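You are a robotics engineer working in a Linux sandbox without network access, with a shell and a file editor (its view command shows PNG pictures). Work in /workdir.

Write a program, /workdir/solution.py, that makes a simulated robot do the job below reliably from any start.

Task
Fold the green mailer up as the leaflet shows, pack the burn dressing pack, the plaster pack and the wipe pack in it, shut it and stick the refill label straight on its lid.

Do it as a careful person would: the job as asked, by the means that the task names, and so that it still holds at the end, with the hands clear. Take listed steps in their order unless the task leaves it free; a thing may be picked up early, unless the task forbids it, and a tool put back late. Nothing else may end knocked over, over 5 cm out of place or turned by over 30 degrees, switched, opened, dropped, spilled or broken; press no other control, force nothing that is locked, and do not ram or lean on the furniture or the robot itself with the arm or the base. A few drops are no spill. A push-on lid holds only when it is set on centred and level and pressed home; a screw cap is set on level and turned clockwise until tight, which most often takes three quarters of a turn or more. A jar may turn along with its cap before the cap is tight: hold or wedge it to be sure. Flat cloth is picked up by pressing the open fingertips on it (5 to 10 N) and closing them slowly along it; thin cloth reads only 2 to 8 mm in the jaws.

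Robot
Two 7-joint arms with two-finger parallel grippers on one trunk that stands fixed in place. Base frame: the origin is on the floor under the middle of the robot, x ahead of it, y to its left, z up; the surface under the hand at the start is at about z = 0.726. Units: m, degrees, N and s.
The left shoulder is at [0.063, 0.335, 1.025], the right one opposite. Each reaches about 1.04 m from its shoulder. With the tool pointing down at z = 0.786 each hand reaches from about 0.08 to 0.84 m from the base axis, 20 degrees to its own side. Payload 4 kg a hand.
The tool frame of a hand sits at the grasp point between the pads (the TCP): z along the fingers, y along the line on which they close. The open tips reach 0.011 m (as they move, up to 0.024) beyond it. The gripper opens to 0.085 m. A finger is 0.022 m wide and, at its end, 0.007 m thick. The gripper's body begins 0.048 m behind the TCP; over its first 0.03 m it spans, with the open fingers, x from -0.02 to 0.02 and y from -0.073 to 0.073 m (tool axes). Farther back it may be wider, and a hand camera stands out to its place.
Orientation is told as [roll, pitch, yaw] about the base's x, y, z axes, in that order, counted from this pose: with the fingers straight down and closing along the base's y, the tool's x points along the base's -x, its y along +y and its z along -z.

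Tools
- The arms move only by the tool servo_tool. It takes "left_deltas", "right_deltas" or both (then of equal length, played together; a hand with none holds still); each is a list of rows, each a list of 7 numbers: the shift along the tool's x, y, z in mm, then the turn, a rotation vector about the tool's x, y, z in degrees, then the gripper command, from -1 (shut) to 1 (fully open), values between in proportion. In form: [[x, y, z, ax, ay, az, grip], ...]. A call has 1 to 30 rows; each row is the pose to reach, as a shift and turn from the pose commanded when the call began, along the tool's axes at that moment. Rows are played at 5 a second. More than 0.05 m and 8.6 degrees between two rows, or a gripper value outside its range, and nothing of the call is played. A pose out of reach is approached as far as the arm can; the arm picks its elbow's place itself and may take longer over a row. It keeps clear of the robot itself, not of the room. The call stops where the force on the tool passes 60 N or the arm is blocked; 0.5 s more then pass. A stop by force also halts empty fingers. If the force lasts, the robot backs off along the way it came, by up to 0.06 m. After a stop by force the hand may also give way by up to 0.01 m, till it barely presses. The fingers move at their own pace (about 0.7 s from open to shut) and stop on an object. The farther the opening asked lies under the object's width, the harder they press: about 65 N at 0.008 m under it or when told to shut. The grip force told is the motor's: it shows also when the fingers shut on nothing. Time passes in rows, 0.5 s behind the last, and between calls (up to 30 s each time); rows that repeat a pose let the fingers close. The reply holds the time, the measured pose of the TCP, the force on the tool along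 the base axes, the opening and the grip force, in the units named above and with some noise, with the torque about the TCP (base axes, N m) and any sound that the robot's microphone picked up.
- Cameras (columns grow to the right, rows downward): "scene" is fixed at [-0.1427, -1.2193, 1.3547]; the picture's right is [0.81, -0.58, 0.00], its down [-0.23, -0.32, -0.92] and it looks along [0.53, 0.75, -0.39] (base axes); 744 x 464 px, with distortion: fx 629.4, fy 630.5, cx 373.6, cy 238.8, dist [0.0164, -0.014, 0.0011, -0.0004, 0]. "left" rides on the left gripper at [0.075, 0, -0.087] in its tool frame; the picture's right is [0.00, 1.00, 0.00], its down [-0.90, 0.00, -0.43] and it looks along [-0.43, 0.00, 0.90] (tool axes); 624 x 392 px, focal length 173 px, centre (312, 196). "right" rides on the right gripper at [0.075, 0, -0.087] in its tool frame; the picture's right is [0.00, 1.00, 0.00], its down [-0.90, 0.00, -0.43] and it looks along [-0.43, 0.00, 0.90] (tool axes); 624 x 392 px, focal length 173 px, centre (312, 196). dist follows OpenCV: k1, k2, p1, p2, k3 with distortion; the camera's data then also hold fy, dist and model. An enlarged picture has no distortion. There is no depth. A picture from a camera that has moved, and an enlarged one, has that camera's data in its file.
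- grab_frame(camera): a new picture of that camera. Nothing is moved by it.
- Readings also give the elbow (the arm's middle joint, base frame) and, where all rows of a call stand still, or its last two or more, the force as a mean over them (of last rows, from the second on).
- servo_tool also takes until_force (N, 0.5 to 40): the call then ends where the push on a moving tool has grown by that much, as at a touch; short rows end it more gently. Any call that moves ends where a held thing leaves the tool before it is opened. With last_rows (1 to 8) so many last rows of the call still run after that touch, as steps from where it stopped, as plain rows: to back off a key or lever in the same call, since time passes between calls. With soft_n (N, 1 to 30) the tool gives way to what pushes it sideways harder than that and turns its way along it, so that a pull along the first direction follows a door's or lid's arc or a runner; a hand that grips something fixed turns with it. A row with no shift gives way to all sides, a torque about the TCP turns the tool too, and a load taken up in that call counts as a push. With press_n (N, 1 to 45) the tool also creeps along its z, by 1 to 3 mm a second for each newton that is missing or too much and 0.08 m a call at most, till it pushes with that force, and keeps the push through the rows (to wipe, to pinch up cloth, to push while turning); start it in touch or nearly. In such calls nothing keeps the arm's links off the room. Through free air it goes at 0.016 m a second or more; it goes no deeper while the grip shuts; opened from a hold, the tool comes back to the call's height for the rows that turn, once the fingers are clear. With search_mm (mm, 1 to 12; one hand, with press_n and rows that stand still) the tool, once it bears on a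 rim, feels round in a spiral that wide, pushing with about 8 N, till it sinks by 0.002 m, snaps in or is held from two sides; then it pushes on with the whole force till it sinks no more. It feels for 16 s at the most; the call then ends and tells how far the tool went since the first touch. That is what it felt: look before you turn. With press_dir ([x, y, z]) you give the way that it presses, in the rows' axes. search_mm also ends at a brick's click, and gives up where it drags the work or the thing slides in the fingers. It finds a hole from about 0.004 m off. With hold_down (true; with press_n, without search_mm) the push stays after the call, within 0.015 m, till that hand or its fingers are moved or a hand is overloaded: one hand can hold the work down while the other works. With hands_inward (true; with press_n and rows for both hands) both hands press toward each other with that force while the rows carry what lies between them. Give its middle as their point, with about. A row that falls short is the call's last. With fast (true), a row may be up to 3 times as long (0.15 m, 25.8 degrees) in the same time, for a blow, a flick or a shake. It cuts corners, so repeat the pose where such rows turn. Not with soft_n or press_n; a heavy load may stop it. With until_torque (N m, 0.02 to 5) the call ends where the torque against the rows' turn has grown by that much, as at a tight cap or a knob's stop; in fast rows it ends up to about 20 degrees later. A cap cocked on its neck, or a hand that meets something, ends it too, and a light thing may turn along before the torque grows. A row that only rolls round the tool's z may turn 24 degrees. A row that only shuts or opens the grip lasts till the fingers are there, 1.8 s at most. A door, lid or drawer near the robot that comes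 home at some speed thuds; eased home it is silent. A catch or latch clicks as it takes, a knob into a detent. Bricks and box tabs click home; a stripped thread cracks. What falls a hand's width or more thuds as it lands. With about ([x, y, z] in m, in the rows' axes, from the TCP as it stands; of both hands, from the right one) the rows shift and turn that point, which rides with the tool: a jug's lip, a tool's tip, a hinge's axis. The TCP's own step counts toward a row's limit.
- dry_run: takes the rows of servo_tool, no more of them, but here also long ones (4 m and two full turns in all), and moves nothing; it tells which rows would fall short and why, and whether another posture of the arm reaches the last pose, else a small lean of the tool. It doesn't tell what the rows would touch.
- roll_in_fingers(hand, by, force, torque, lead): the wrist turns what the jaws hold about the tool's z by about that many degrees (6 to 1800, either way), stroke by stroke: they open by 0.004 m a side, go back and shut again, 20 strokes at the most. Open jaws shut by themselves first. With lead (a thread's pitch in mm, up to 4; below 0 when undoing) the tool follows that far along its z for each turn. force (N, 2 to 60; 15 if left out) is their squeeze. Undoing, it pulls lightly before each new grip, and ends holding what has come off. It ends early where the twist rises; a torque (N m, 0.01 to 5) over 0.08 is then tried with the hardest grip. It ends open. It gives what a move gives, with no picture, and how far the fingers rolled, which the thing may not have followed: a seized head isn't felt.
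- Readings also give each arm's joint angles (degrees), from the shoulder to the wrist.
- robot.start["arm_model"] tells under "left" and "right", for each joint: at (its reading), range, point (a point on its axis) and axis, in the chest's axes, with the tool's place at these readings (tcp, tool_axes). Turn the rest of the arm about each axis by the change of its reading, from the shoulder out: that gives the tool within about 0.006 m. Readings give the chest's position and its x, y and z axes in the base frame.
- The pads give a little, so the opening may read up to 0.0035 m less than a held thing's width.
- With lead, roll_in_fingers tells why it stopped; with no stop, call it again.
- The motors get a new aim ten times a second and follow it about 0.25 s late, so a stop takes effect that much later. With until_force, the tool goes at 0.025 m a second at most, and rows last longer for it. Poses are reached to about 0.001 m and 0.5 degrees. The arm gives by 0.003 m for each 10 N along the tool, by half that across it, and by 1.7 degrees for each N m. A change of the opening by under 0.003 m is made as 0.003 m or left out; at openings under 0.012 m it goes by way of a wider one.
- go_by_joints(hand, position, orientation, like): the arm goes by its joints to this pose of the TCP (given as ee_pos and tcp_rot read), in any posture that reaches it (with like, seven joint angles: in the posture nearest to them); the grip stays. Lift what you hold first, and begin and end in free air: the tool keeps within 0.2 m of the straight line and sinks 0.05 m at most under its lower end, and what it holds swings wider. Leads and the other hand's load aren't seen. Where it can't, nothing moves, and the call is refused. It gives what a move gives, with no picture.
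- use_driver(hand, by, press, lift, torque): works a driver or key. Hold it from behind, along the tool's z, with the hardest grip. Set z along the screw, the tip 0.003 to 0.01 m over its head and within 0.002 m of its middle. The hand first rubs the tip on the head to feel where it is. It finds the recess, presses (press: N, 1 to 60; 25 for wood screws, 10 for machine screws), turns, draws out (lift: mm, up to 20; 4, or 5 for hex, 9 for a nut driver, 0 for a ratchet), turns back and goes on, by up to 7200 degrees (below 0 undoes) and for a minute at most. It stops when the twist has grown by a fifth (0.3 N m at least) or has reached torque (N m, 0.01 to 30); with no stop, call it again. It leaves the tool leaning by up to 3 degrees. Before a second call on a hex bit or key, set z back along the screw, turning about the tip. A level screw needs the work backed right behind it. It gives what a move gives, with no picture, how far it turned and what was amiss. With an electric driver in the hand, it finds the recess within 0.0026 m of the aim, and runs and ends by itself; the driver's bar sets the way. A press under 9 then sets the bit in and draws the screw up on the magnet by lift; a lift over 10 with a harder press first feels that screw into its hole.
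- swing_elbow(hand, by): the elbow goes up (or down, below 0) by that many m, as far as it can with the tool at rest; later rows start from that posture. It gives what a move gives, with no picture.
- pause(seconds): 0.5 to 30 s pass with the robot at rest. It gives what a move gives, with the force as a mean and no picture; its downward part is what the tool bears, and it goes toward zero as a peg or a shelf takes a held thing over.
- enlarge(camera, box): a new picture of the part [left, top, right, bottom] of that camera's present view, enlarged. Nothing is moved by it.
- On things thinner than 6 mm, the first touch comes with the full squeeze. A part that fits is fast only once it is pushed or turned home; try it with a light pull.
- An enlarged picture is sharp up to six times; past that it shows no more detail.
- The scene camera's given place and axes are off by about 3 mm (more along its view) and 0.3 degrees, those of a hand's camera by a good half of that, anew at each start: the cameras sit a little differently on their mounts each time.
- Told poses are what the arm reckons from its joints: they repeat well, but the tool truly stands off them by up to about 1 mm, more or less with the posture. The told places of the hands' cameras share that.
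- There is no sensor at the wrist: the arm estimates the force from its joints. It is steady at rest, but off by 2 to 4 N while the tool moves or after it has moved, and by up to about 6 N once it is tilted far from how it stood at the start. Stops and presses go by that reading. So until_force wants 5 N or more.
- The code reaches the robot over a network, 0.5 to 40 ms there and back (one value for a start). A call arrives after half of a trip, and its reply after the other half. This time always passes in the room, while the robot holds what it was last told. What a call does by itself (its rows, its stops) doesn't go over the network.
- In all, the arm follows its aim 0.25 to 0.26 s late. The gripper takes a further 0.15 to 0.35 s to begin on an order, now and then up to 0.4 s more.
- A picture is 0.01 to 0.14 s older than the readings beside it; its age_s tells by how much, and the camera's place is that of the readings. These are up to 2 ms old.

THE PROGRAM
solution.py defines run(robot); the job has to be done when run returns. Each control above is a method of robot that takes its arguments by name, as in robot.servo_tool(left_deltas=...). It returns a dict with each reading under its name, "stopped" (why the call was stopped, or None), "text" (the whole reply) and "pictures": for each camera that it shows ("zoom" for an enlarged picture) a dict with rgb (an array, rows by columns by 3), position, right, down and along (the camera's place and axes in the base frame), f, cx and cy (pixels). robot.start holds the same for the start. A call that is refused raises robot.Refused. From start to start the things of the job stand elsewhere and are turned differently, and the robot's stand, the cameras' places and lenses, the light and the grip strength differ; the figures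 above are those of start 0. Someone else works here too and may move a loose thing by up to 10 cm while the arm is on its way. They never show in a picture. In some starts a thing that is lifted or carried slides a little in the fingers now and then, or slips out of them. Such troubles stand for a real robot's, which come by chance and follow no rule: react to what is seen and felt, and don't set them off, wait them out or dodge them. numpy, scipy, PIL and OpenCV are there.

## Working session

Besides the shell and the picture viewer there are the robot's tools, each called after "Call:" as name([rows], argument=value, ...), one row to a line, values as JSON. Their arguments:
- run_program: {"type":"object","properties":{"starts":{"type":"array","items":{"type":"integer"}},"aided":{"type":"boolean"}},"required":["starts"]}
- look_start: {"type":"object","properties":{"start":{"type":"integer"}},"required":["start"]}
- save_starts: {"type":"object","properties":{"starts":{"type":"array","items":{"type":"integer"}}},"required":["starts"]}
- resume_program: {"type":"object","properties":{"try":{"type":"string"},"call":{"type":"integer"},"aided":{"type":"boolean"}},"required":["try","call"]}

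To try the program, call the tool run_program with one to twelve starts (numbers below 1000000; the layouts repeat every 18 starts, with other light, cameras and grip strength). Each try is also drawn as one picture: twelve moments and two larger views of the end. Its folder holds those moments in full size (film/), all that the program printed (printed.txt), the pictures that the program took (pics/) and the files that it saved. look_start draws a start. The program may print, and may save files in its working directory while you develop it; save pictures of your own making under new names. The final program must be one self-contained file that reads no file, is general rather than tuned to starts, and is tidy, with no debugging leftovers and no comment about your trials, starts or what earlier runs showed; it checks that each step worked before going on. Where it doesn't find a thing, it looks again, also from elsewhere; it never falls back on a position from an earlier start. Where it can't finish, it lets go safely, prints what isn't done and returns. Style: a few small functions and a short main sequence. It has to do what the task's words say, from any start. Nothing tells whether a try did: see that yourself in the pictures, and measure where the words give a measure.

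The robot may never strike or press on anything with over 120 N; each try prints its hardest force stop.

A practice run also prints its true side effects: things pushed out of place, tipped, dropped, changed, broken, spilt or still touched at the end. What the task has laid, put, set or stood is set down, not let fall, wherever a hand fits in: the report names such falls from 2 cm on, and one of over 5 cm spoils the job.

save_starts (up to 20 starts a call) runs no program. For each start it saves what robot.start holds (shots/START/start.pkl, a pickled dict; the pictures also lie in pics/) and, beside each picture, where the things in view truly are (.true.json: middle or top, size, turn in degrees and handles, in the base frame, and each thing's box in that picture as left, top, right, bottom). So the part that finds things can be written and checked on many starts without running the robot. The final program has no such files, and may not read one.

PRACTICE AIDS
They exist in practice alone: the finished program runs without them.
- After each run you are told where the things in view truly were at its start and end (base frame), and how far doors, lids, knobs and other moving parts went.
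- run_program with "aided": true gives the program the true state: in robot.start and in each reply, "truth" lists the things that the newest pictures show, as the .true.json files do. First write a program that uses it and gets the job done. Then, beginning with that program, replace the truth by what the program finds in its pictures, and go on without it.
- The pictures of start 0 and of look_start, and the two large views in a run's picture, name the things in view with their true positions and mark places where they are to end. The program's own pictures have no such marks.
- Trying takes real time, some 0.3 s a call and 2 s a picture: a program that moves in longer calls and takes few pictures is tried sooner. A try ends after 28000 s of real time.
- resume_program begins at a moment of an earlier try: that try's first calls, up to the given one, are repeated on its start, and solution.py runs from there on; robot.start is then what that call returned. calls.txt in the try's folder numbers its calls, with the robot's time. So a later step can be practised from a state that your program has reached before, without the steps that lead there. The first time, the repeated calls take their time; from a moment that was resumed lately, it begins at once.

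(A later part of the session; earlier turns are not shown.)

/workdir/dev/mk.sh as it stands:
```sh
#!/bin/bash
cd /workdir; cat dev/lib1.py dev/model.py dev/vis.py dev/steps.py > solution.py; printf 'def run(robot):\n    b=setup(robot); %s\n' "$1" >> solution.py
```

```bash
cd /workdir && wc -l src/*.py && cat mk.sh && ls
```

```text
  197 src/a_model.py
  219 src/b_motion.py
  202 src/c_vision.py
  148 src/d_slide.py
  248 src/e_fold.py
   88 src/f_packs.py
  113 src/g_lid.py
  114 src/h_label.py
   42 src/z_main.py
 1371 total
#!/bin/bash
# mk.sh            -> clean solution ; mk.sh dev [test.py] -> with hook
cd /workdir; cat src/[a-z]_*.py | python3 -c "import sys; print(sys.stdin.read().rstrip())" > solution.py
[ "$1" = dev ] && cat dev/hook.py $2 >> solution.py
python3 -m py_compile solution.py && (cd /tmp; python3 /workdir/solution.py) && rm -rf __pycache__; wc -l solution.py
dev
mk.sh
pics
runs
shots
solution.py
src
start0
```

```bash
cd /workdir && ./mk.sh dev && cat dev/hook.py | head -80 && cat src/z_main.py
```

```text
1452 solution.py


# ======== DEV HOOK
import inspect, pickle, time, traceback, builtins
_log = open("log.txt", "w")
def log(*a): _log.write(" ".join(str(x) for x in a) + "\n"); _log.flush()
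def _short(n):
    n = n.replace("green mailer ", "")
    return {"front wall": "F", "back wall": "B", "lid": "lid", "tuck flap": "tuck"}.get(n, "".join(w[0] for w in n.split()))
def _i(a): return str(np.round(a).astype(int).tolist()).replace(" ", "")
class Spy:
    def __init__(s, robot):
        s.r, s.start, s.Refused, s.n, s.T, s.scene, s.pics = robot, robot.start, robot.Refused, 0, {}, None, []
        s.take(robot.start)
    def take(s, r):
        s.live = {t["name"]: t for t in r.get("truth", [])}; s.T.update(s.live)
        if "scene" in r.get("pictures", {}): s.scene = r["pictures"]["scene"]
    def frame(s, name="green mailer"):
        t = s.T[name]; return dict(x=t["centre"][0] * 1000, y=t["centre"][1] * 1000, z=t["foot_top_z"][0] * 1000, yaw=wrap(t["yaw"] + 90))
    def __getattr__(s, name):
        def f(**kw):
            st = [x for x in inspect.stack(0)[1:] if x.function not in ("call", "play", "follow", "move", "wait", "<dictcomp>", "<listcomp>")]
            who = "/".join(f"{x.function}" for x in st[1::-1]) + f":{st[0].lineno}"
            s.n += 1
            try: r = getattr(s.r, name)(**kw)
            except s.Refused as e: log(s.n, who, "REFUSED", e); raise
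            s.take(r)
            if name in ("grab_frame", "enlarge"):
                if kw["camera"] != "scene":
                    p = dict(list(r["pictures"].values())[0]); p["rgb"] = cv2.imencode(".png", p["rgb"])[1]
                    pickle.dump(dict(n=s.n, who=[x.function for x in st[:5]], name=name, cam=kw["camera"], pic=p, T=dict(s.T), live=list(s.live)), open("pics.pkl", "ab"))
                return r
            o = f"{s.n} {who} t{r['time']:.0f}"
            if "z0" not in s.__dict__ and "green mailer" in s.T: s.z0 = s.frame()["z"]
            B = dict(s.frame(), z=s.z0) if "green mailer" in s.T else dict(x=0, y=0, z=0, yaw=0)
            for h in ("left", "right"):
                if h + "_deltas" in kw or kw.get("hand") == h:
                    R = rot("xyz", r[h + "_tcp_rot"]) @ DOWN; g = r[h + "_finger_gap"] * 1000
                    o += f" {h[0].upper()}{_i(to_frame(B, vec(*r[h + '_ee_pos']) * 1000 + R[:, 2] * overreach(g)))}F{_i(r[h + '_force'])}g{g:.1f}/{r[h + '_grasp_force']:.0f}"
                    if name == "go_by_joints" or "out of reach" in r["text"]: o += " q" + _i(r[h + "_joint angles"])
            if "green mailer" in s.live: o += f" box{_i([B['x'], B['y'], B['yaw'], s.T['green mailer']['tilt']])}"
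            now = {n: round(t["now"]) for n, t in s.T.items() if "now" in t}; old = s.__dict__.get("now", {}); s.now = now
            o += " " + " ".join(f"{_short(n)}={v}" for n, v in sorted(now.items()) if v != old.get(n, 0))
            for n, t in s.live.items():
                if n.endswith(("pack", "label", "feeder", "tray")):
                    k = _i([*vec(*t["centre"]) * 1000, t["yaw"], t["tilt"]])
                    if s.__dict__.setdefault("seen", {}).setdefault(n, k) != k: o += f" {n.split()[-2 + (not n.endswith('pack'))]}{k}"; s.seen[n] = k
            extra = [l for l in r["text"].split("\n") if not l.startswith(("stops so far", "time", "left_", "right_", "chest", "left joints", "right joints"))]
            log(o, *([">>", " ".join(extra)[:200]] if extra and name == "servo_tool" or r["stopped"] else []))
            return r
        return f
    def refresh(s):
        for c in ("left", "right", "scene"): s.n += 1; s.take(s.r.grab_frame(camera=c))
    def snap(s, P, k=3.0):
        if s.scene is None: s.refresh()
        c = s.scene; d = vec(*P) / 1000 - c["position"]; z = d @ c["along"]; u, v = c["cx"] + c["f"] * (d @ c["right"]) / z, c["cy"] + c["f"] * (d @ c["down"]) / z
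        Hh, W = c["rgb"].shape[:2]; w, h = W / k / 2, Hh / k / 2; u = min(max(u, w), W - w); v = min(max(v, h), Hh - h)
        s.n += 1; s.take(s.r.enlarge(camera="scene", box=[int(round(x)) for x in (u - w, v - h, u + w, v + h)]))
_look = look
TN = dict(front="front wall", back="back wall", lid="lid", tuck="tuck flap", **{f"{h}_{a}": f"{h} {b}" for h in ("left", "right") for a, b in (("front_ear", "front ear"), ("back_ear", "back ear"), ("outer", "outer wall"), ("top", "wall top"), ("inner", "inner wall"), ("wing", "lid wing"))})
def truebox(): return dict(spy.frame(), z=spy.frame()["z"] - .5, **{k: spy.T.get("green mailer " + n, {}).get("now", 0) for k, n in TN.items()})
def look(rig, box, **creases):
    t0 = time.process_time(); _look(rig, box, **creases)
    if not spy.T: return log("  LOOK", _i([box["x"], box["y"], box["yaw"]]), " ".join(f"{k}={box[k]:.0f}" for k in creases))
    t = truebox()
    log("  LOOK err", np.round([wrap(box[k] - t[k]) for k in ("x", "y", "z", "yaw")], 1).tolist(), " ".join(f"{k}={box[k]:.0f}/{t[k]:.0f}" for k in creases), f"{time.process_time() - t0:.0f}s")
def _wrap(name, step):
    def f(rig, bench, box, *a):
        log("==", name, "after call", spy.n); pickle.dump((name, spy.n, bench.__dict__, dict(box), rig.table_z), open("state.pkl", "ab")); return step(rig, bench, box, *a)
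    return f
STEPS = [(n, _wrap(n, f), *a) for n, f, *a in STEPS]
def print(*a): log("!!", *a); builtins.print(*[str(x)[:110] for x in a])
_run = globals().get("run")
def run(robot):
    global spy
    spy = Spy(robot)
    try: (globals().get("test") or _run)(spy)
    except Exception: log(traceback.format_exc()); builtins.print("EXC", traceback.format_exc().splitlines()[-1])
def SNAP(rig, f, k=5): spy.snap(origin(f) + (0, 0, 15), k)
_ml = measure_label

# ---------------------------------------------------------------- the job

def side_steps(side):
    hand = HANDS[side]
    return [(f"fold the {hand} ears in", fold_ears, side),
            (f"raise the {hand} wall", raise_side, side),
            (f"roll the {hand} wall in", roll_side, side)]


STEPS = [("fold the front wall", fold_front), ("fold the back wall", fold_back),
         *side_steps(RIGHT), *side_steps(LEFT),
         ("pack the burn dressing pack", put_in, 0), ("pack the plaster pack", put_in, 1),
         ("pack the wipe pack", put_in, 2), ("fold the lid's wings", fold_wings),
         ("fold the tuck flap", fold_tuck), ("shut the lid", shut_lid),
         ("lay the label on the lid", lay_label), ("press the label on", press_label)]


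def attempt(rig, bench, box, name, step, *arguments):
    """Does a step. After a mishap it lets go, looks how things stand and begins the step again."""
    for rig.retries in range(5):
        try:
            if rig.retries:
                stand_back(rig, np.clip(box["y"], -200, 200))
                look(rig, box)
            return step(rig, bench, box, *arguments)
        except Trouble as trouble:
            print(f"Trying to {name}: {trouble}.")
            rig.let_go()
    raise Trouble("a step keeps failing")


def run(robot):
    rig, to_do = Rig(robot), list(STEPS)
    try:
        bench, box = survey(rig)
        while to_do:
            attempt(rig, bench, box, *to_do[0])
            to_do.pop(0)
    except Trouble as trouble:
        print(f"Stopped, as {trouble}. Not done:", ", ".join(name for name, *_ in to_do))
```

Call:
run_program(starts=[71,73,74,76,77,78,80,83,86,88,79,82], aided=true)

```text
start 71: the program ran to its end; ended at 974 s after 426 calls; force stops 0; side effects: none; picture: runs/080_start71/film.png
truly, at the start (base frame, m): green mailer middle [0.57, -0.016, 0.731], turned -117.0 degrees; burn dressing pack middle [0.699, -0.492, 0.742], turned 180.0 degrees; green mailer inside top [0.573, -0.018, 0.733], turned -117.0 degrees; plaster pack middle [0.7, -0.409, 0.742], turned 177.0 degrees; wipe pack middle [0.698, -0.577, 0.742], turned -178.0 degrees; refill label middle [0.599, 0.295, 0.805], turned -87.0 degrees; green mailer left front ear middle [0.54, 0.136, 0.731], turned to -0.0 degrees (shut 90.0, open 0.0); green mailer left outer wall middle [0.63, 0.103, 0.731], turned to 0.0 degrees (shut 90.0, open 0.0); green mailer front wall middle [0.484, 0.027, 0.731], turned to 0.0 degrees (shut 90.0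, open 0.0); green mailer left wall top middle [0.647, 0.137, 0.731], turned to 0.0 degrees (shut 90.0, open 0.0); green mailer left inner wall middle [0.663, 0.17, 0.731], turned to 0.0 degrees (shut 90.0, open 0.0); label feeder middle [0.636, 0.297, 0.767], turned -87.0 degrees; green mailer right inner wall middle [0.476, -0.202, 0.731], turned to 0.0 degrees (shut 90.0, open 0.0); green mailer left back ear middle [0.71, 0.051, 0.731], turned to 0.0 degrees (shut 90.0, open 0.0); green mailer right wall top middle [0.493, -0.168, 0.731], turned to 0.0 degrees (shut 90.0, open 0.0); green mailer back wall middle [0.656, -0.059, 0.731], turned to -0.0 degrees (shut 90.0, open 0.0)
truly, at the end (base frame, m): refill label middle [0.629, -0.065, 0.8], turned -91.0 degrees; green mailer lid middle [0.629, -0.045, 0.798], turned to 91.5 degrees (shut 90.0, open 0.0); green mailer right wall top middle [0.628, -0.14, 0.8], turned to 89.9 degrees (shut 90.0, open 0.0); green mailer left wall top middle [0.629, 0.051, 0.801], turned to 88.6 degrees (shut 90.0, open 0.0); green mailer front wall middle [0.567, -0.044, 0.766], turned to 89.4 degrees (shut 90.0, open 0.0); green mailer tuck flap middle [0.57, -0.044, 0.765], turned to 88.1 degrees (shut 90.0, open 0.0); green mailer right lid wing middle [0.63, -0.132, 0.772], turned to 89.1 degrees (shut 90.0, open 0.0); green mailer back wall middle [0.69, -0.045, 0.766], turned to 90.7 degrees (shut 90.0, open 0.0); green mailer right inner wall middle [0.628, -0.136, 0.766], turned to 89.5 degrees (shut 90.0, open 0.0); green mailer left lid wing middle [0.63, 0.043, 0.772], turned to 89.1 degrees (shut 90.0, open 0.0); green mailer right outer wall middle [0.628, -0.143, 0.766], turned to 89.6 degrees (shut 90.0, open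 0.0); green mailer left inner wall middle [0.629, 0.047, 0.767], turned to 90.8 degrees (shut 90.0, open 0.0); green mailer left outer wall middle [0.629, 0.054, 0.766], turned to 89.6 degrees (shut 90.0, open 0.0); label feeder middle [0.636, 0.297, 0.767], turned -87.0 degrees; mailer leaflet middle [1.009, -0.063, 0.863], turned -89.0 degrees
truly, parts that move: green mailer left front ear turns from 90 (shut) to 0 (open) degrees: -0 at the start, -12.2 to 172 on the way, 89.8 at the end; green mailer left outer wall turns from 90 (shut) to 0 (open) degrees: 0 at the start, 0 to 90.4 on the way, 89.6 at the end; green mailer front wall turns from 90 (shut) to 0 (open) degrees: 0 at the start, 0 to 140.8 on the way, 89.4 at the end; green mailer left wall top turns from 90 (shut) to 0 (open) degrees: 0 at the start, 0 to 99.2 on the way, 88.6 at the end; green mailer left inner wall turns from 90 (shut) to 0 (open) degrees: 0 at the start, -0.1 to 110.8 on the way, 90.8 at the end; green mailer right inner wall turns from 90 (shut) to 0 (open) degrees: 0 at the start, 0 to 104.3 on the way, 89.5 at the end; green mailer left back ear turns from 90 (shut) to 0 (open) degrees: 0 at the start, -14.3 to 121.1 on the way, 89.6 at the end; green mailer right wall top turns from 90 (shut) to 0 (open) degrees: 0 at the start, 0 to 96.2 on the way, 89.9 at the end

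start 73: the program ran to its end; ended at 1012 s after 469 calls; force stops 0; side effects: none; picture: runs/080_start73/film.png
truly, at the start (base frame, m): green mailer middle [0.69, -0.058, 0.73], turned 60.0 degrees; burn dressing pack middle [0.617, -0.412, 0.74], turned 53.0 degrees; green mailer inside top [0.687, -0.056, 0.731], turned 60.0 degrees; plaster pack middle [0.683, -0.462, 0.74], turned 51.0 degrees; wipe pack middle [0.549, -0.361, 0.74], turned 55.0 degrees; refill label middle [0.673, 0.366, 0.803], turned -69.0 degrees; green mailer tuck flap middle [0.447, 0.084, 0.73], turned to -0.0 degrees (shut 90.0, open 0.0); green mailer lid middle [0.526, 0.038, 0.73], turned to 0.0 degrees (shut 90.0, open 0.0); green mailer left lid wing middle [0.469, -0.059, 0.73], turned to 0.0 degrees (shut 90.0, open 0.0); green mailer right lid wing middle [0.582, 0.136, 0.73], turned to 0.0 degrees (shut 90.0, open 0.0); green mailer back wall middle [0.607, -0.01, 0.73], turned to -0.0 degrees (shut 90.0, open 0.0); green mailer left back ear middle [0.547, -0.116, 0.73], turned to 0.0 degrees (shut 90.0, open 0.0); green mailer left inner wall middle [0.585, -0.238, 0.73], turned to 0.0 degrees (shut 90.0, open 0.0); green mailer right back ear middle [0.67, 0.095, 0.73], turned to 0.0 degrees (shut 90.0, open 0.0); green mailer left wall top middle [0.604, -0.206, 0.73], turned to 0.0 degrees (shut 90.0, open 0.0); refill tray middle [0.617, -0.412, 0.735], turned 53.0 degrees
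truly, at the end (base frame, m): refill label middle [0.635, -0.063, 0.798], turned -91.0 degrees; green mailer lid middle [0.634, -0.043, 0.797], turned to 91.5 degrees (shut 90.0, open 0.0); green mailer right wall top middle [0.634, -0.138, 0.799], turned to 90.9 degrees (shut 90.0, open 0.0); green mailer left wall top middle [0.634, 0.052, 0.799], turned to 90.8 degrees (shut 90.0, open 0.0); green mailer front wall middle [0.572, -0.043, 0.764], turned to 89.4 degrees (shut 90.0, open 0.0); green mailer tuck flap middle [0.575, -0.043, 0.763], turned to 88.1 degrees (shut 90.0, open 0.0); green mailer right lid wing middle [0.635, -0.13, 0.771], turned to 89.1 degrees (shut 90.0, open 0.0); green mailer right inner wall middle [0.634, -0.134, 0.765], turned to 88.5 degrees (shut 90.0, open 0.0); green mailer back wall middle [0.695, -0.043, 0.765], turned to 90.7 degrees (shut 90.0, open 0.0); green mailer right outer wall middle [0.634, -0.141, 0.765], turned to 89.6 degrees (shut 90.0, open 0.0); green mailer left lid wing middle [0.635, 0.045, 0.771], turned to 89.1 degrees (shut 90.0, open 0.0); green mailer left inner wall middle [0.634, 0.049, 0.765], turned to 88.6 degrees (shut 90.0, open 0.0); green mailer left outer wall middle [0.634, 0.056, 0.765], turned to 89.6 degrees (shut 90.0, open 0.0); label feeder middle [0.708, 0.379, 0.766], turned -69.0 degrees; refill tray middle [0.617, -0.412, 0.735], turned 53.0 degrees; mailer leaflet middle [1.025, -0.04, 0.861], turned -95.0 degrees
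truly, parts that move: green mailer tuck flap turns from 90 (shut) to 0 (open) degrees: -0 at the start, -1.3 to 118.5 on the way, 88.1 at the end; green mailer lid turns from 90 (shut) to 0 (open) degrees: 0 at the start, -1.4 to 91.5 on the way, 91.5 at the end; green mailer left lid wing turns from 90 (shut) to 0 (open) degrees: 0 at the start, -0.1 to 91 on the way, 89.1 at the end; green mailer right lid wing turns from 90 (shut) to 0 (open) degrees: 0 at the start, 0 to 89.2 on the way, 89.1 at the end; green mailer back wall turns from 90 (shut) to 0 (open) degrees: -0 at the start, -0 to 146.9 on the way, 90.7 at the end; green mailer left back ear turns from 90 (shut) to 0 (open) degrees: 0 at the start, -11.5 to 118.6 on the way, 89.6 at the end; green mailer left inner wall turns from 90 (shut) to 0 (open) degrees: 0 at the start, 0 to 100.2 on the way, 88.6 at the end; green mailer right back ear turns from 90 (shut) to 0 (open) degrees: 0 at the start, -32.8 to 117.3 on the way, 89.6 at the end

start 74: the program ran to its end; ended at 946 s after 428 calls; force stops 0; side effects: none; picture: runs/080_start74/film.png
truly, at the start (base frame, m): green mailer middle [0.595, -0.08, 0.726], turned -104.0 degrees; burn dressing pack middle [0.626, -0.524, 0.737], turned -140.0 degrees; green mailer inside top [0.599, -0.081, 0.728], turned -104.0 degrees; plaster pack middle [0.573, -0.46, 0.737], turned -142.0 degrees; wipe pack middle [0.681, -0.589, 0.737], turned -138.0 degrees; refill label middle [0.69, 0.258, 0.8], turned -111.0 degrees; green mailer right inner wall middle [0.544, -0.281, 0.726], turned to 0.0 degrees (shut 90.0, open 0.0); green mailer right wall top middle [0.553, -0.245, 0.726], turned to 0.0 degrees (shut 90.0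, open 0.0); green mailer left front ear middle [0.533, 0.062, 0.726], turned to -0.0 degrees (shut 90.0, open 0.0); green mailer front wall middle [0.502, -0.056, 0.726], turned to 0.0 degrees (shut 90.0, open 0.0); refill tray middle [0.626, -0.524, 0.732], turned -140.0 degrees; green mailer left outer wall middle [0.627, 0.049, 0.726], turned to 0.0 degrees (shut 90.0, open 0.0); green mailer left wall top middle [0.637, 0.086, 0.726], turned to 0.0 degrees (shut 90.0, open 0.0); green mailer right outer wall middle [0.562, -0.209, 0.726], turned to 0.0 degrees (shut 90.0, open 0.0); green mailer right front ear middle [0.473, -0.175, 0.726], turned to -0.0 degrees (shut 90.0, open 0.0); green mailer left inner wall middle [0.646, 0.122, 0.726], turned to 0.0 degrees (shut 90.0, open 0.0)
truly, at the end (base frame, m): refill label middle [0.628, -0.064, 0.795], turned -92.0 degrees; green mailer lid middle [0.628, -0.044, 0.793], turned to 91.5 degrees (shut 90.0, open 0.0); green mailer right wall top middle [0.627, -0.139, 0.795], turned to 91.4 degrees (shut 90.0, open 0.0); green mailer left wall top middle [0.627, 0.051, 0.795], turned to 90.7 degrees (shut 90.0, open 0.0); green mailer front wall middle [0.565, -0.044, 0.761], turned to 89.4 degrees (shut 90.0, open 0.0); green mailer tuck flap middle [0.568, -0.044, 0.76], turned to 88.1 degrees (shut 90.0, open 0.0); green mailer right lid wing middle [0.629, -0.132, 0.767], turned to 89.1 degrees (shut 90.0, open 0.0); green mailer back wall middle [0.688, -0.044, 0.761], turned to 90.7 degrees (shut 90.0, open 0.0); green mailer right inner wall middle [0.627, -0.136, 0.761], turned to 88.0 degrees (shut 90.0, open 0.0); green mailer left lid wing middle [0.628, 0.043, 0.767], turned to 89.1 degrees (shut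 90.0, open 0.0); green mailer right outer wall middle [0.627, -0.143, 0.761], turned to 89.6 degrees (shut 90.0, open 0.0); green mailer left inner wall middle [0.627, 0.047, 0.761], turned to 88.7 degrees (shut 90.0, open 0.0); green mailer left outer wall middle [0.627, 0.054, 0.761], turned to 89.6 degrees (shut 90.0, open 0.0); label feeder middle [0.724, 0.245, 0.762], turned -111.0 degrees; mailer leaflet middle [1.028, -0.131, 0.858], turned -98.0 degrees
truly, parts that move: green mailer right inner wall turns from 90 (shut) to 0 (open) degrees: 0 at the start, 0 to 100.7 on the way, 88 at the end; green mailer right wall top turns from 90 (shut) to 0 (open) degrees: 0 at the start, 0 to 95.3 on the way, 91.4 at the end; green mailer left front ear turns from 90 (shut) to 0 (open) degrees: -0 at the start, -8.4 to 172 on the way, 89.8 at the end; green mailer front wall turns from 90 (shut) to 0 (open) degrees: 0 at the start, 0 to 139 on the way, 89.4 at the end; green mailer left outer wall turns from 90 (shut) to 0 (open) degrees: 0 at the start, -0.8 to 90.4 on the way, 89.6 at the end; green mailer left wall top turns from 90 (shut) to 0 (open) degrees: 0 at the start, 0 to 99.2 on the way, 90.7 at the end; green mailer right outer wall turns from 90 (shut) to 0 (open) degrees: 0 at the start, -1.3 to 90.5 on the way, 89.6 at the end; green mailer right front ear turns from 90 (shut) to 0 (open) degrees: -0 at the start, -8.4 to 171.3 on the way, 89.6 at the end

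start 76: the program ran to its end; ended at 952 s after 428 calls; force stops 0; side effects: none; picture: runs/080_start76/film.png
truly, at the start (base frame, m): green mailer middle [0.589, -0.164, 0.727], turned -32.0 degrees; burn dressing pack middle [0.578, -0.557, 0.738], turned -73.0 degrees; green mailer inside top [0.591, -0.161, 0.729], turned -32.0 degrees; plaster pack middle [0.498, -0.581, 0.738], turned -75.0 degrees; wipe pack middle [0.659, -0.531, 0.738], turned -71.0 degrees; refill label middle [0.577, 0.225, 0.801], turned -115.0 degrees; refill tray middle [0.578, -0.557, 0.733], turned -73.0 degrees; green mailer left inner wall middle [0.412, -0.054, 0.727], turned to -0.0 degrees (shut 90.0, open 0.0); green mailer left wall top middle [0.444, -0.074, 0.727], turned to -0.0 degrees (shut 90.0, open 0.0); green mailer left outer wall middle [0.476, -0.094, 0.727], turned to -0.0 degrees (shut 90.0, open 0.0); green mailer left back ear middle [0.535, -0.019, 0.727], turned to 0.0 degrees (shut 90.0, open 0.0); green mailer left front ear middle [0.435, -0.18, 0.727], turned to -0.0 degrees (shut 90.0, open 0.0); green mailer left lid wing middle [0.594, 0.057, 0.727], turned to 0.0 degrees (shut 90.0, open 0.0); green mailer right front ear middle [0.643, -0.31, 0.727], turned to -0.0 degrees (shut 90.0, open 0.0); green mailer back wall middle [0.64, -0.083, 0.727], turned to -0.0 degrees (shut 90.0, open 0.0); green mailer front wall middle [0.538, -0.246, 0.727], turned to 0.0 degrees (shut 90.0, open 0.0)
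truly, at the end (base frame, m): refill label middle [0.633, -0.064, 0.796], turned -91.0 degrees; green mailer lid middle [0.629, -0.045, 0.794], turned to 91.5 degrees (shut 90.0, open 0.0); green mailer right wall top middle [0.629, -0.14, 0.796], turned to 89.6 degrees (shut 90.0, open 0.0); green mailer left wall top middle [0.628, 0.051, 0.796], turned to 90.6 degrees (shut 90.0, open 0.0); green mailer front wall middle [0.567, -0.045, 0.762], turned to 89.4 degrees (shut 90.0, open 0.0); green mailer tuck flap middle [0.57, -0.045, 0.761], turned to 88.1 degrees (shut 90.0, open 0.0); green mailer right lid wing middle [0.631, -0.132, 0.768], turned to 89.1 degrees (shut 90.0, open 0.0); green mailer back wall middle [0.69, -0.044, 0.762], turned to 90.7 degrees (shut 90.0, open 0.0); green mailer right inner wall middle [0.629, -0.136, 0.762], turned to 89.8 degrees (shut 90.0, open 0.0); green mailer left lid wing middle [0.63, 0.043, 0.768], turned to 89.1 degrees (shut 90.0, open 0.0); green mailer right outer wall middle [0.629, -0.143, 0.762], turned to 89.6 degrees (shut 90.0, open 0.0); green mailer left inner wall middle [0.628, 0.047, 0.762], turned to 88.9 degrees (shut 90.0, open 0.0); green mailer left outer wall middle [0.628, 0.054, 0.762], turned to 89.6 degrees (shut 90.0, open 0.0); label feeder middle [0.61, 0.21, 0.763], turned -115.0 degrees; mailer leaflet middle [1.007, -0.176, 0.858], turned -94.0 degrees
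truly, parts that move: green mailer left inner wall turns from 90 (shut) to 0 (open) degrees: -0 at the start, -0 to 102.4 on the way, 88.9 at the end; green mailer left wall top turns from 90 (shut) to 0 (open) degrees: -0 at the start, -0 to 99.2 on the way, 90.6 at the end; green mailer left outer wall turns from 90 (shut) to 0 (open) degrees: -0 at the start, -0.2 to 90.4 on the way, 89.6 at the end; green mailer left back ear turns from 90 (shut) to 0 (open) degrees: 0 at the start, -14.8 to 121.9 on the way, 89.6 at the end; green mailer left front ear turns from 90 (shut) to 0 (open) degrees: -0 at the start, -14.4 to 172 on the way, 89.8 at the end; green mailer left lid wing turns from 90 (shut) to 0 (open) degrees: 0 at the start, -0.1 to 90.7 on the way, 89.1 at the end; green mailer right front ear turns from 90 (shut) to 0 (open) degrees: -0 at the start, -14.4 to 172 on the way, 89.6 at the end; green mailer back wall turns from 90 (shut) to 0 (open) degrees: -0 at the start, -0.1 to 148.6 on the way, 90.7 at the end

start 77: the program ran to its end; ended at 985 s after 435 calls; force stops 0; side effects: none; picture: runs/080_start77/film.png
truly, at the start (base frame, m): green mailer middle [0.598, 0.013, 0.727], turned -53.0 degrees; burn dressing pack middle [0.643, -0.429, 0.737], turned 110.0 degrees; green mailer inside top [0.601, 0.015, 0.728], turned -53.0 degrees; plaster pack middle [0.721, -0.401, 0.737], turned 108.0 degrees; wipe pack middle [0.563, -0.458, 0.737], turned 112.0 degrees; refill label middle [0.471, 0.314, 0.8], turned -77.0 degrees; green mailer left outer wall middle [0.518, 0.119, 0.727], turned to 0.0 degrees (shut 90.0, open 0.0); green mailer left wall top middle [0.496, 0.15, 0.727], turned to 0.0 degrees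 (shut 90.0, open 0.0); green mailer left front ear middle [0.449, 0.054, 0.727], turned to -0.0 degrees (shut 90.0, open 0.0); green mailer left back ear middle [0.6, 0.168, 0.727], turned to 0.0 degrees (shut 90.0, open 0.0); green mailer front wall middle [0.521, -0.045, 0.727], turned to 0.0 degrees (shut 90.0, open 0.0); green mailer left inner wall middle [0.473, 0.179, 0.727], turned to 0.0 degrees (shut 90.0, open 0.0); green mailer back wall middle [0.675, 0.07, 0.727], turned to -0.0 degrees (shut 90.0, open 0.0); refill tray middle [0.643, -0.429, 0.732], turned 110.0 degrees; green mailer left lid wing middle [0.683, 0.217, 0.727], turned to 0.0 degrees (shut 90.0, open 0.0); label feeder middle [0.507, 0.322, 0.763], turned -77.0 degrees
truly, at the end (base frame, m): refill label middle [0.636, -0.06, 0.795], turned -92.0 degrees; green mailer lid middle [0.634, -0.04, 0.793], turned to 91.5 degrees (shut 90.0, open 0.0); green mailer right wall top middle [0.632, -0.135, 0.796], turned to 88.2 degrees (shut 90.0, open 0.0); green mailer left wall top middle [0.635, 0.055, 0.796], turned to 90.8 degrees (shut 90.0, open 0.0); green mailer front wall middle [0.571, -0.039, 0.761], turned to 89.4 degrees (shut 90.0, open 0.0); green mailer tuck flap middle [0.575, -0.039, 0.76], turned to 88.1 degrees (shut 90.0, open 0.0); green mailer right lid wing middle [0.633, -0.127, 0.768], turned to 89.1 degrees (shut 90.0, open 0.0); green mailer right inner wall middle [0.632, -0.131, 0.762], turned to 91.2 degrees (shut 90.0, open 0.0); green mailer back wall middle [0.694, -0.041, 0.761], turned to 90.7 degrees (shut 90.0, open 0.0); green mailer right outer wall middle [0.632, -0.138, 0.761], turned to 89.6 degrees (shut 90.0, open 0.0); green mailer left lid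 wing middle [0.636, 0.048, 0.768], turned to 89.1 degrees (shut 90.0, open 0.0); green mailer left inner wall middle [0.635, 0.052, 0.762], turned to 88.6 degrees (shut 90.0, open 0.0); green mailer left outer wall middle [0.635, 0.059, 0.761], turned to 89.6 degrees (shut 90.0, open 0.0); label feeder middle [0.507, 0.322, 0.763], turned -77.0 degrees; mailer leaflet middle [1.007, 0.035, 0.858], turned -85.0 degrees; refill tray middle [0.643, -0.429, 0.732], turned 110.0 degrees
truly, parts that move: green mailer left outer wall turns from 90 (shut) to 0 (open) degrees: 0 at the start, -0.6 to 90.4 on the way, 89.6 at the end; green mailer left wall top turns from 90 (shut) to 0 (open) degrees: 0 at the start, 0 to 98.8 on the way, 90.8 at the end; green mailer left front ear turns from 90 (shut) to 0 (open) degrees: -0 at the start, -8.3 to 171.6 on the way, 89.9 at the end; green mailer left back ear turns from 90 (shut) to 0 (open) degrees: 0 at the start, -14.2 to 119.8 on the way, 89.7 at the end; green mailer front wall turns from 90 (shut) to 0 (open) degrees: 0 at the start, 0 to 138.9 on the way, 89.4 at the end; green mailer left inner wall turns from 90 (shut) to 0 (open) degrees: 0 at the start, 0 to 101.2 on the way, 88.6 at the end; green mailer back wall turns from 90 (shut) to 0 (open) degrees: -0 at the start, -0.2 to 148.6 on the way, 90.7 at the end; green mailer left lid wing turns from 90 (shut) to 0 (open) degrees: 0 at the start, 0 to 89.9 on the way, 89.1 at the end

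start 78: the program ran to its end; ended at 943 s after 425 calls; force stops 0; side effects: none; picture: runs/080_start78/film.png
truly, at the start (base frame, m): green mailer middle [0.567, 0.004, 0.727], turned -95.0 degrees; burn dressing pack middle [0.613, -0.396, 0.738], turned -113.0 degrees; green mailer inside top [0.571, 0.003, 0.729], turned -95.0 degrees; plaster pack middle [0.536, -0.364, 0.738], turned -115.0 degrees; wipe pack middle [0.691, -0.429, 0.738], turned -111.0 degrees; refill label middle [0.54, 0.365, 0.801], turned -94.0 degrees; refill tray middle [0.613, -0.396, 0.733], turned -113.0 degrees; green mailer left front ear middle [0.483, 0.134, 0.727], turned to -0.0 degrees (shut 90.0, open 0.0); green mailer front wall middle [0.471, 0.012, 0.727], turned to 0.0 degrees (shut 90.0, open 0.0); green mailer right inner wall middle [0.548, -0.204, 0.727], turned to 0.0 degrees (shut 90.0, open 0.0); green mailer left outer wall middle [0.578, 0.136, 0.727], turned to 0.0 degrees (shut 90.0, open 0.0); green mailer left wall top middle [0.582, 0.174, 0.727], turned to 0.0 degrees (shut 90.0, open 0.0); green mailer right wall top middle [0.551, -0.166, 0.727], turned to 0.0 degrees (shut 90.0, open 0.0); green mailer left inner wall middle [0.585, 0.211, 0.727], turned to 0.0 degrees (shut 90.0, open 0.0); green mailer right front ear middle [0.461, -0.11, 0.727], turned to -0.0 degrees (shut 90.0, open 0.0); green mailer right outer wall middle [0.555, -0.129, 0.727], turned to 0.0 degrees (shut 90.0, open 0.0)
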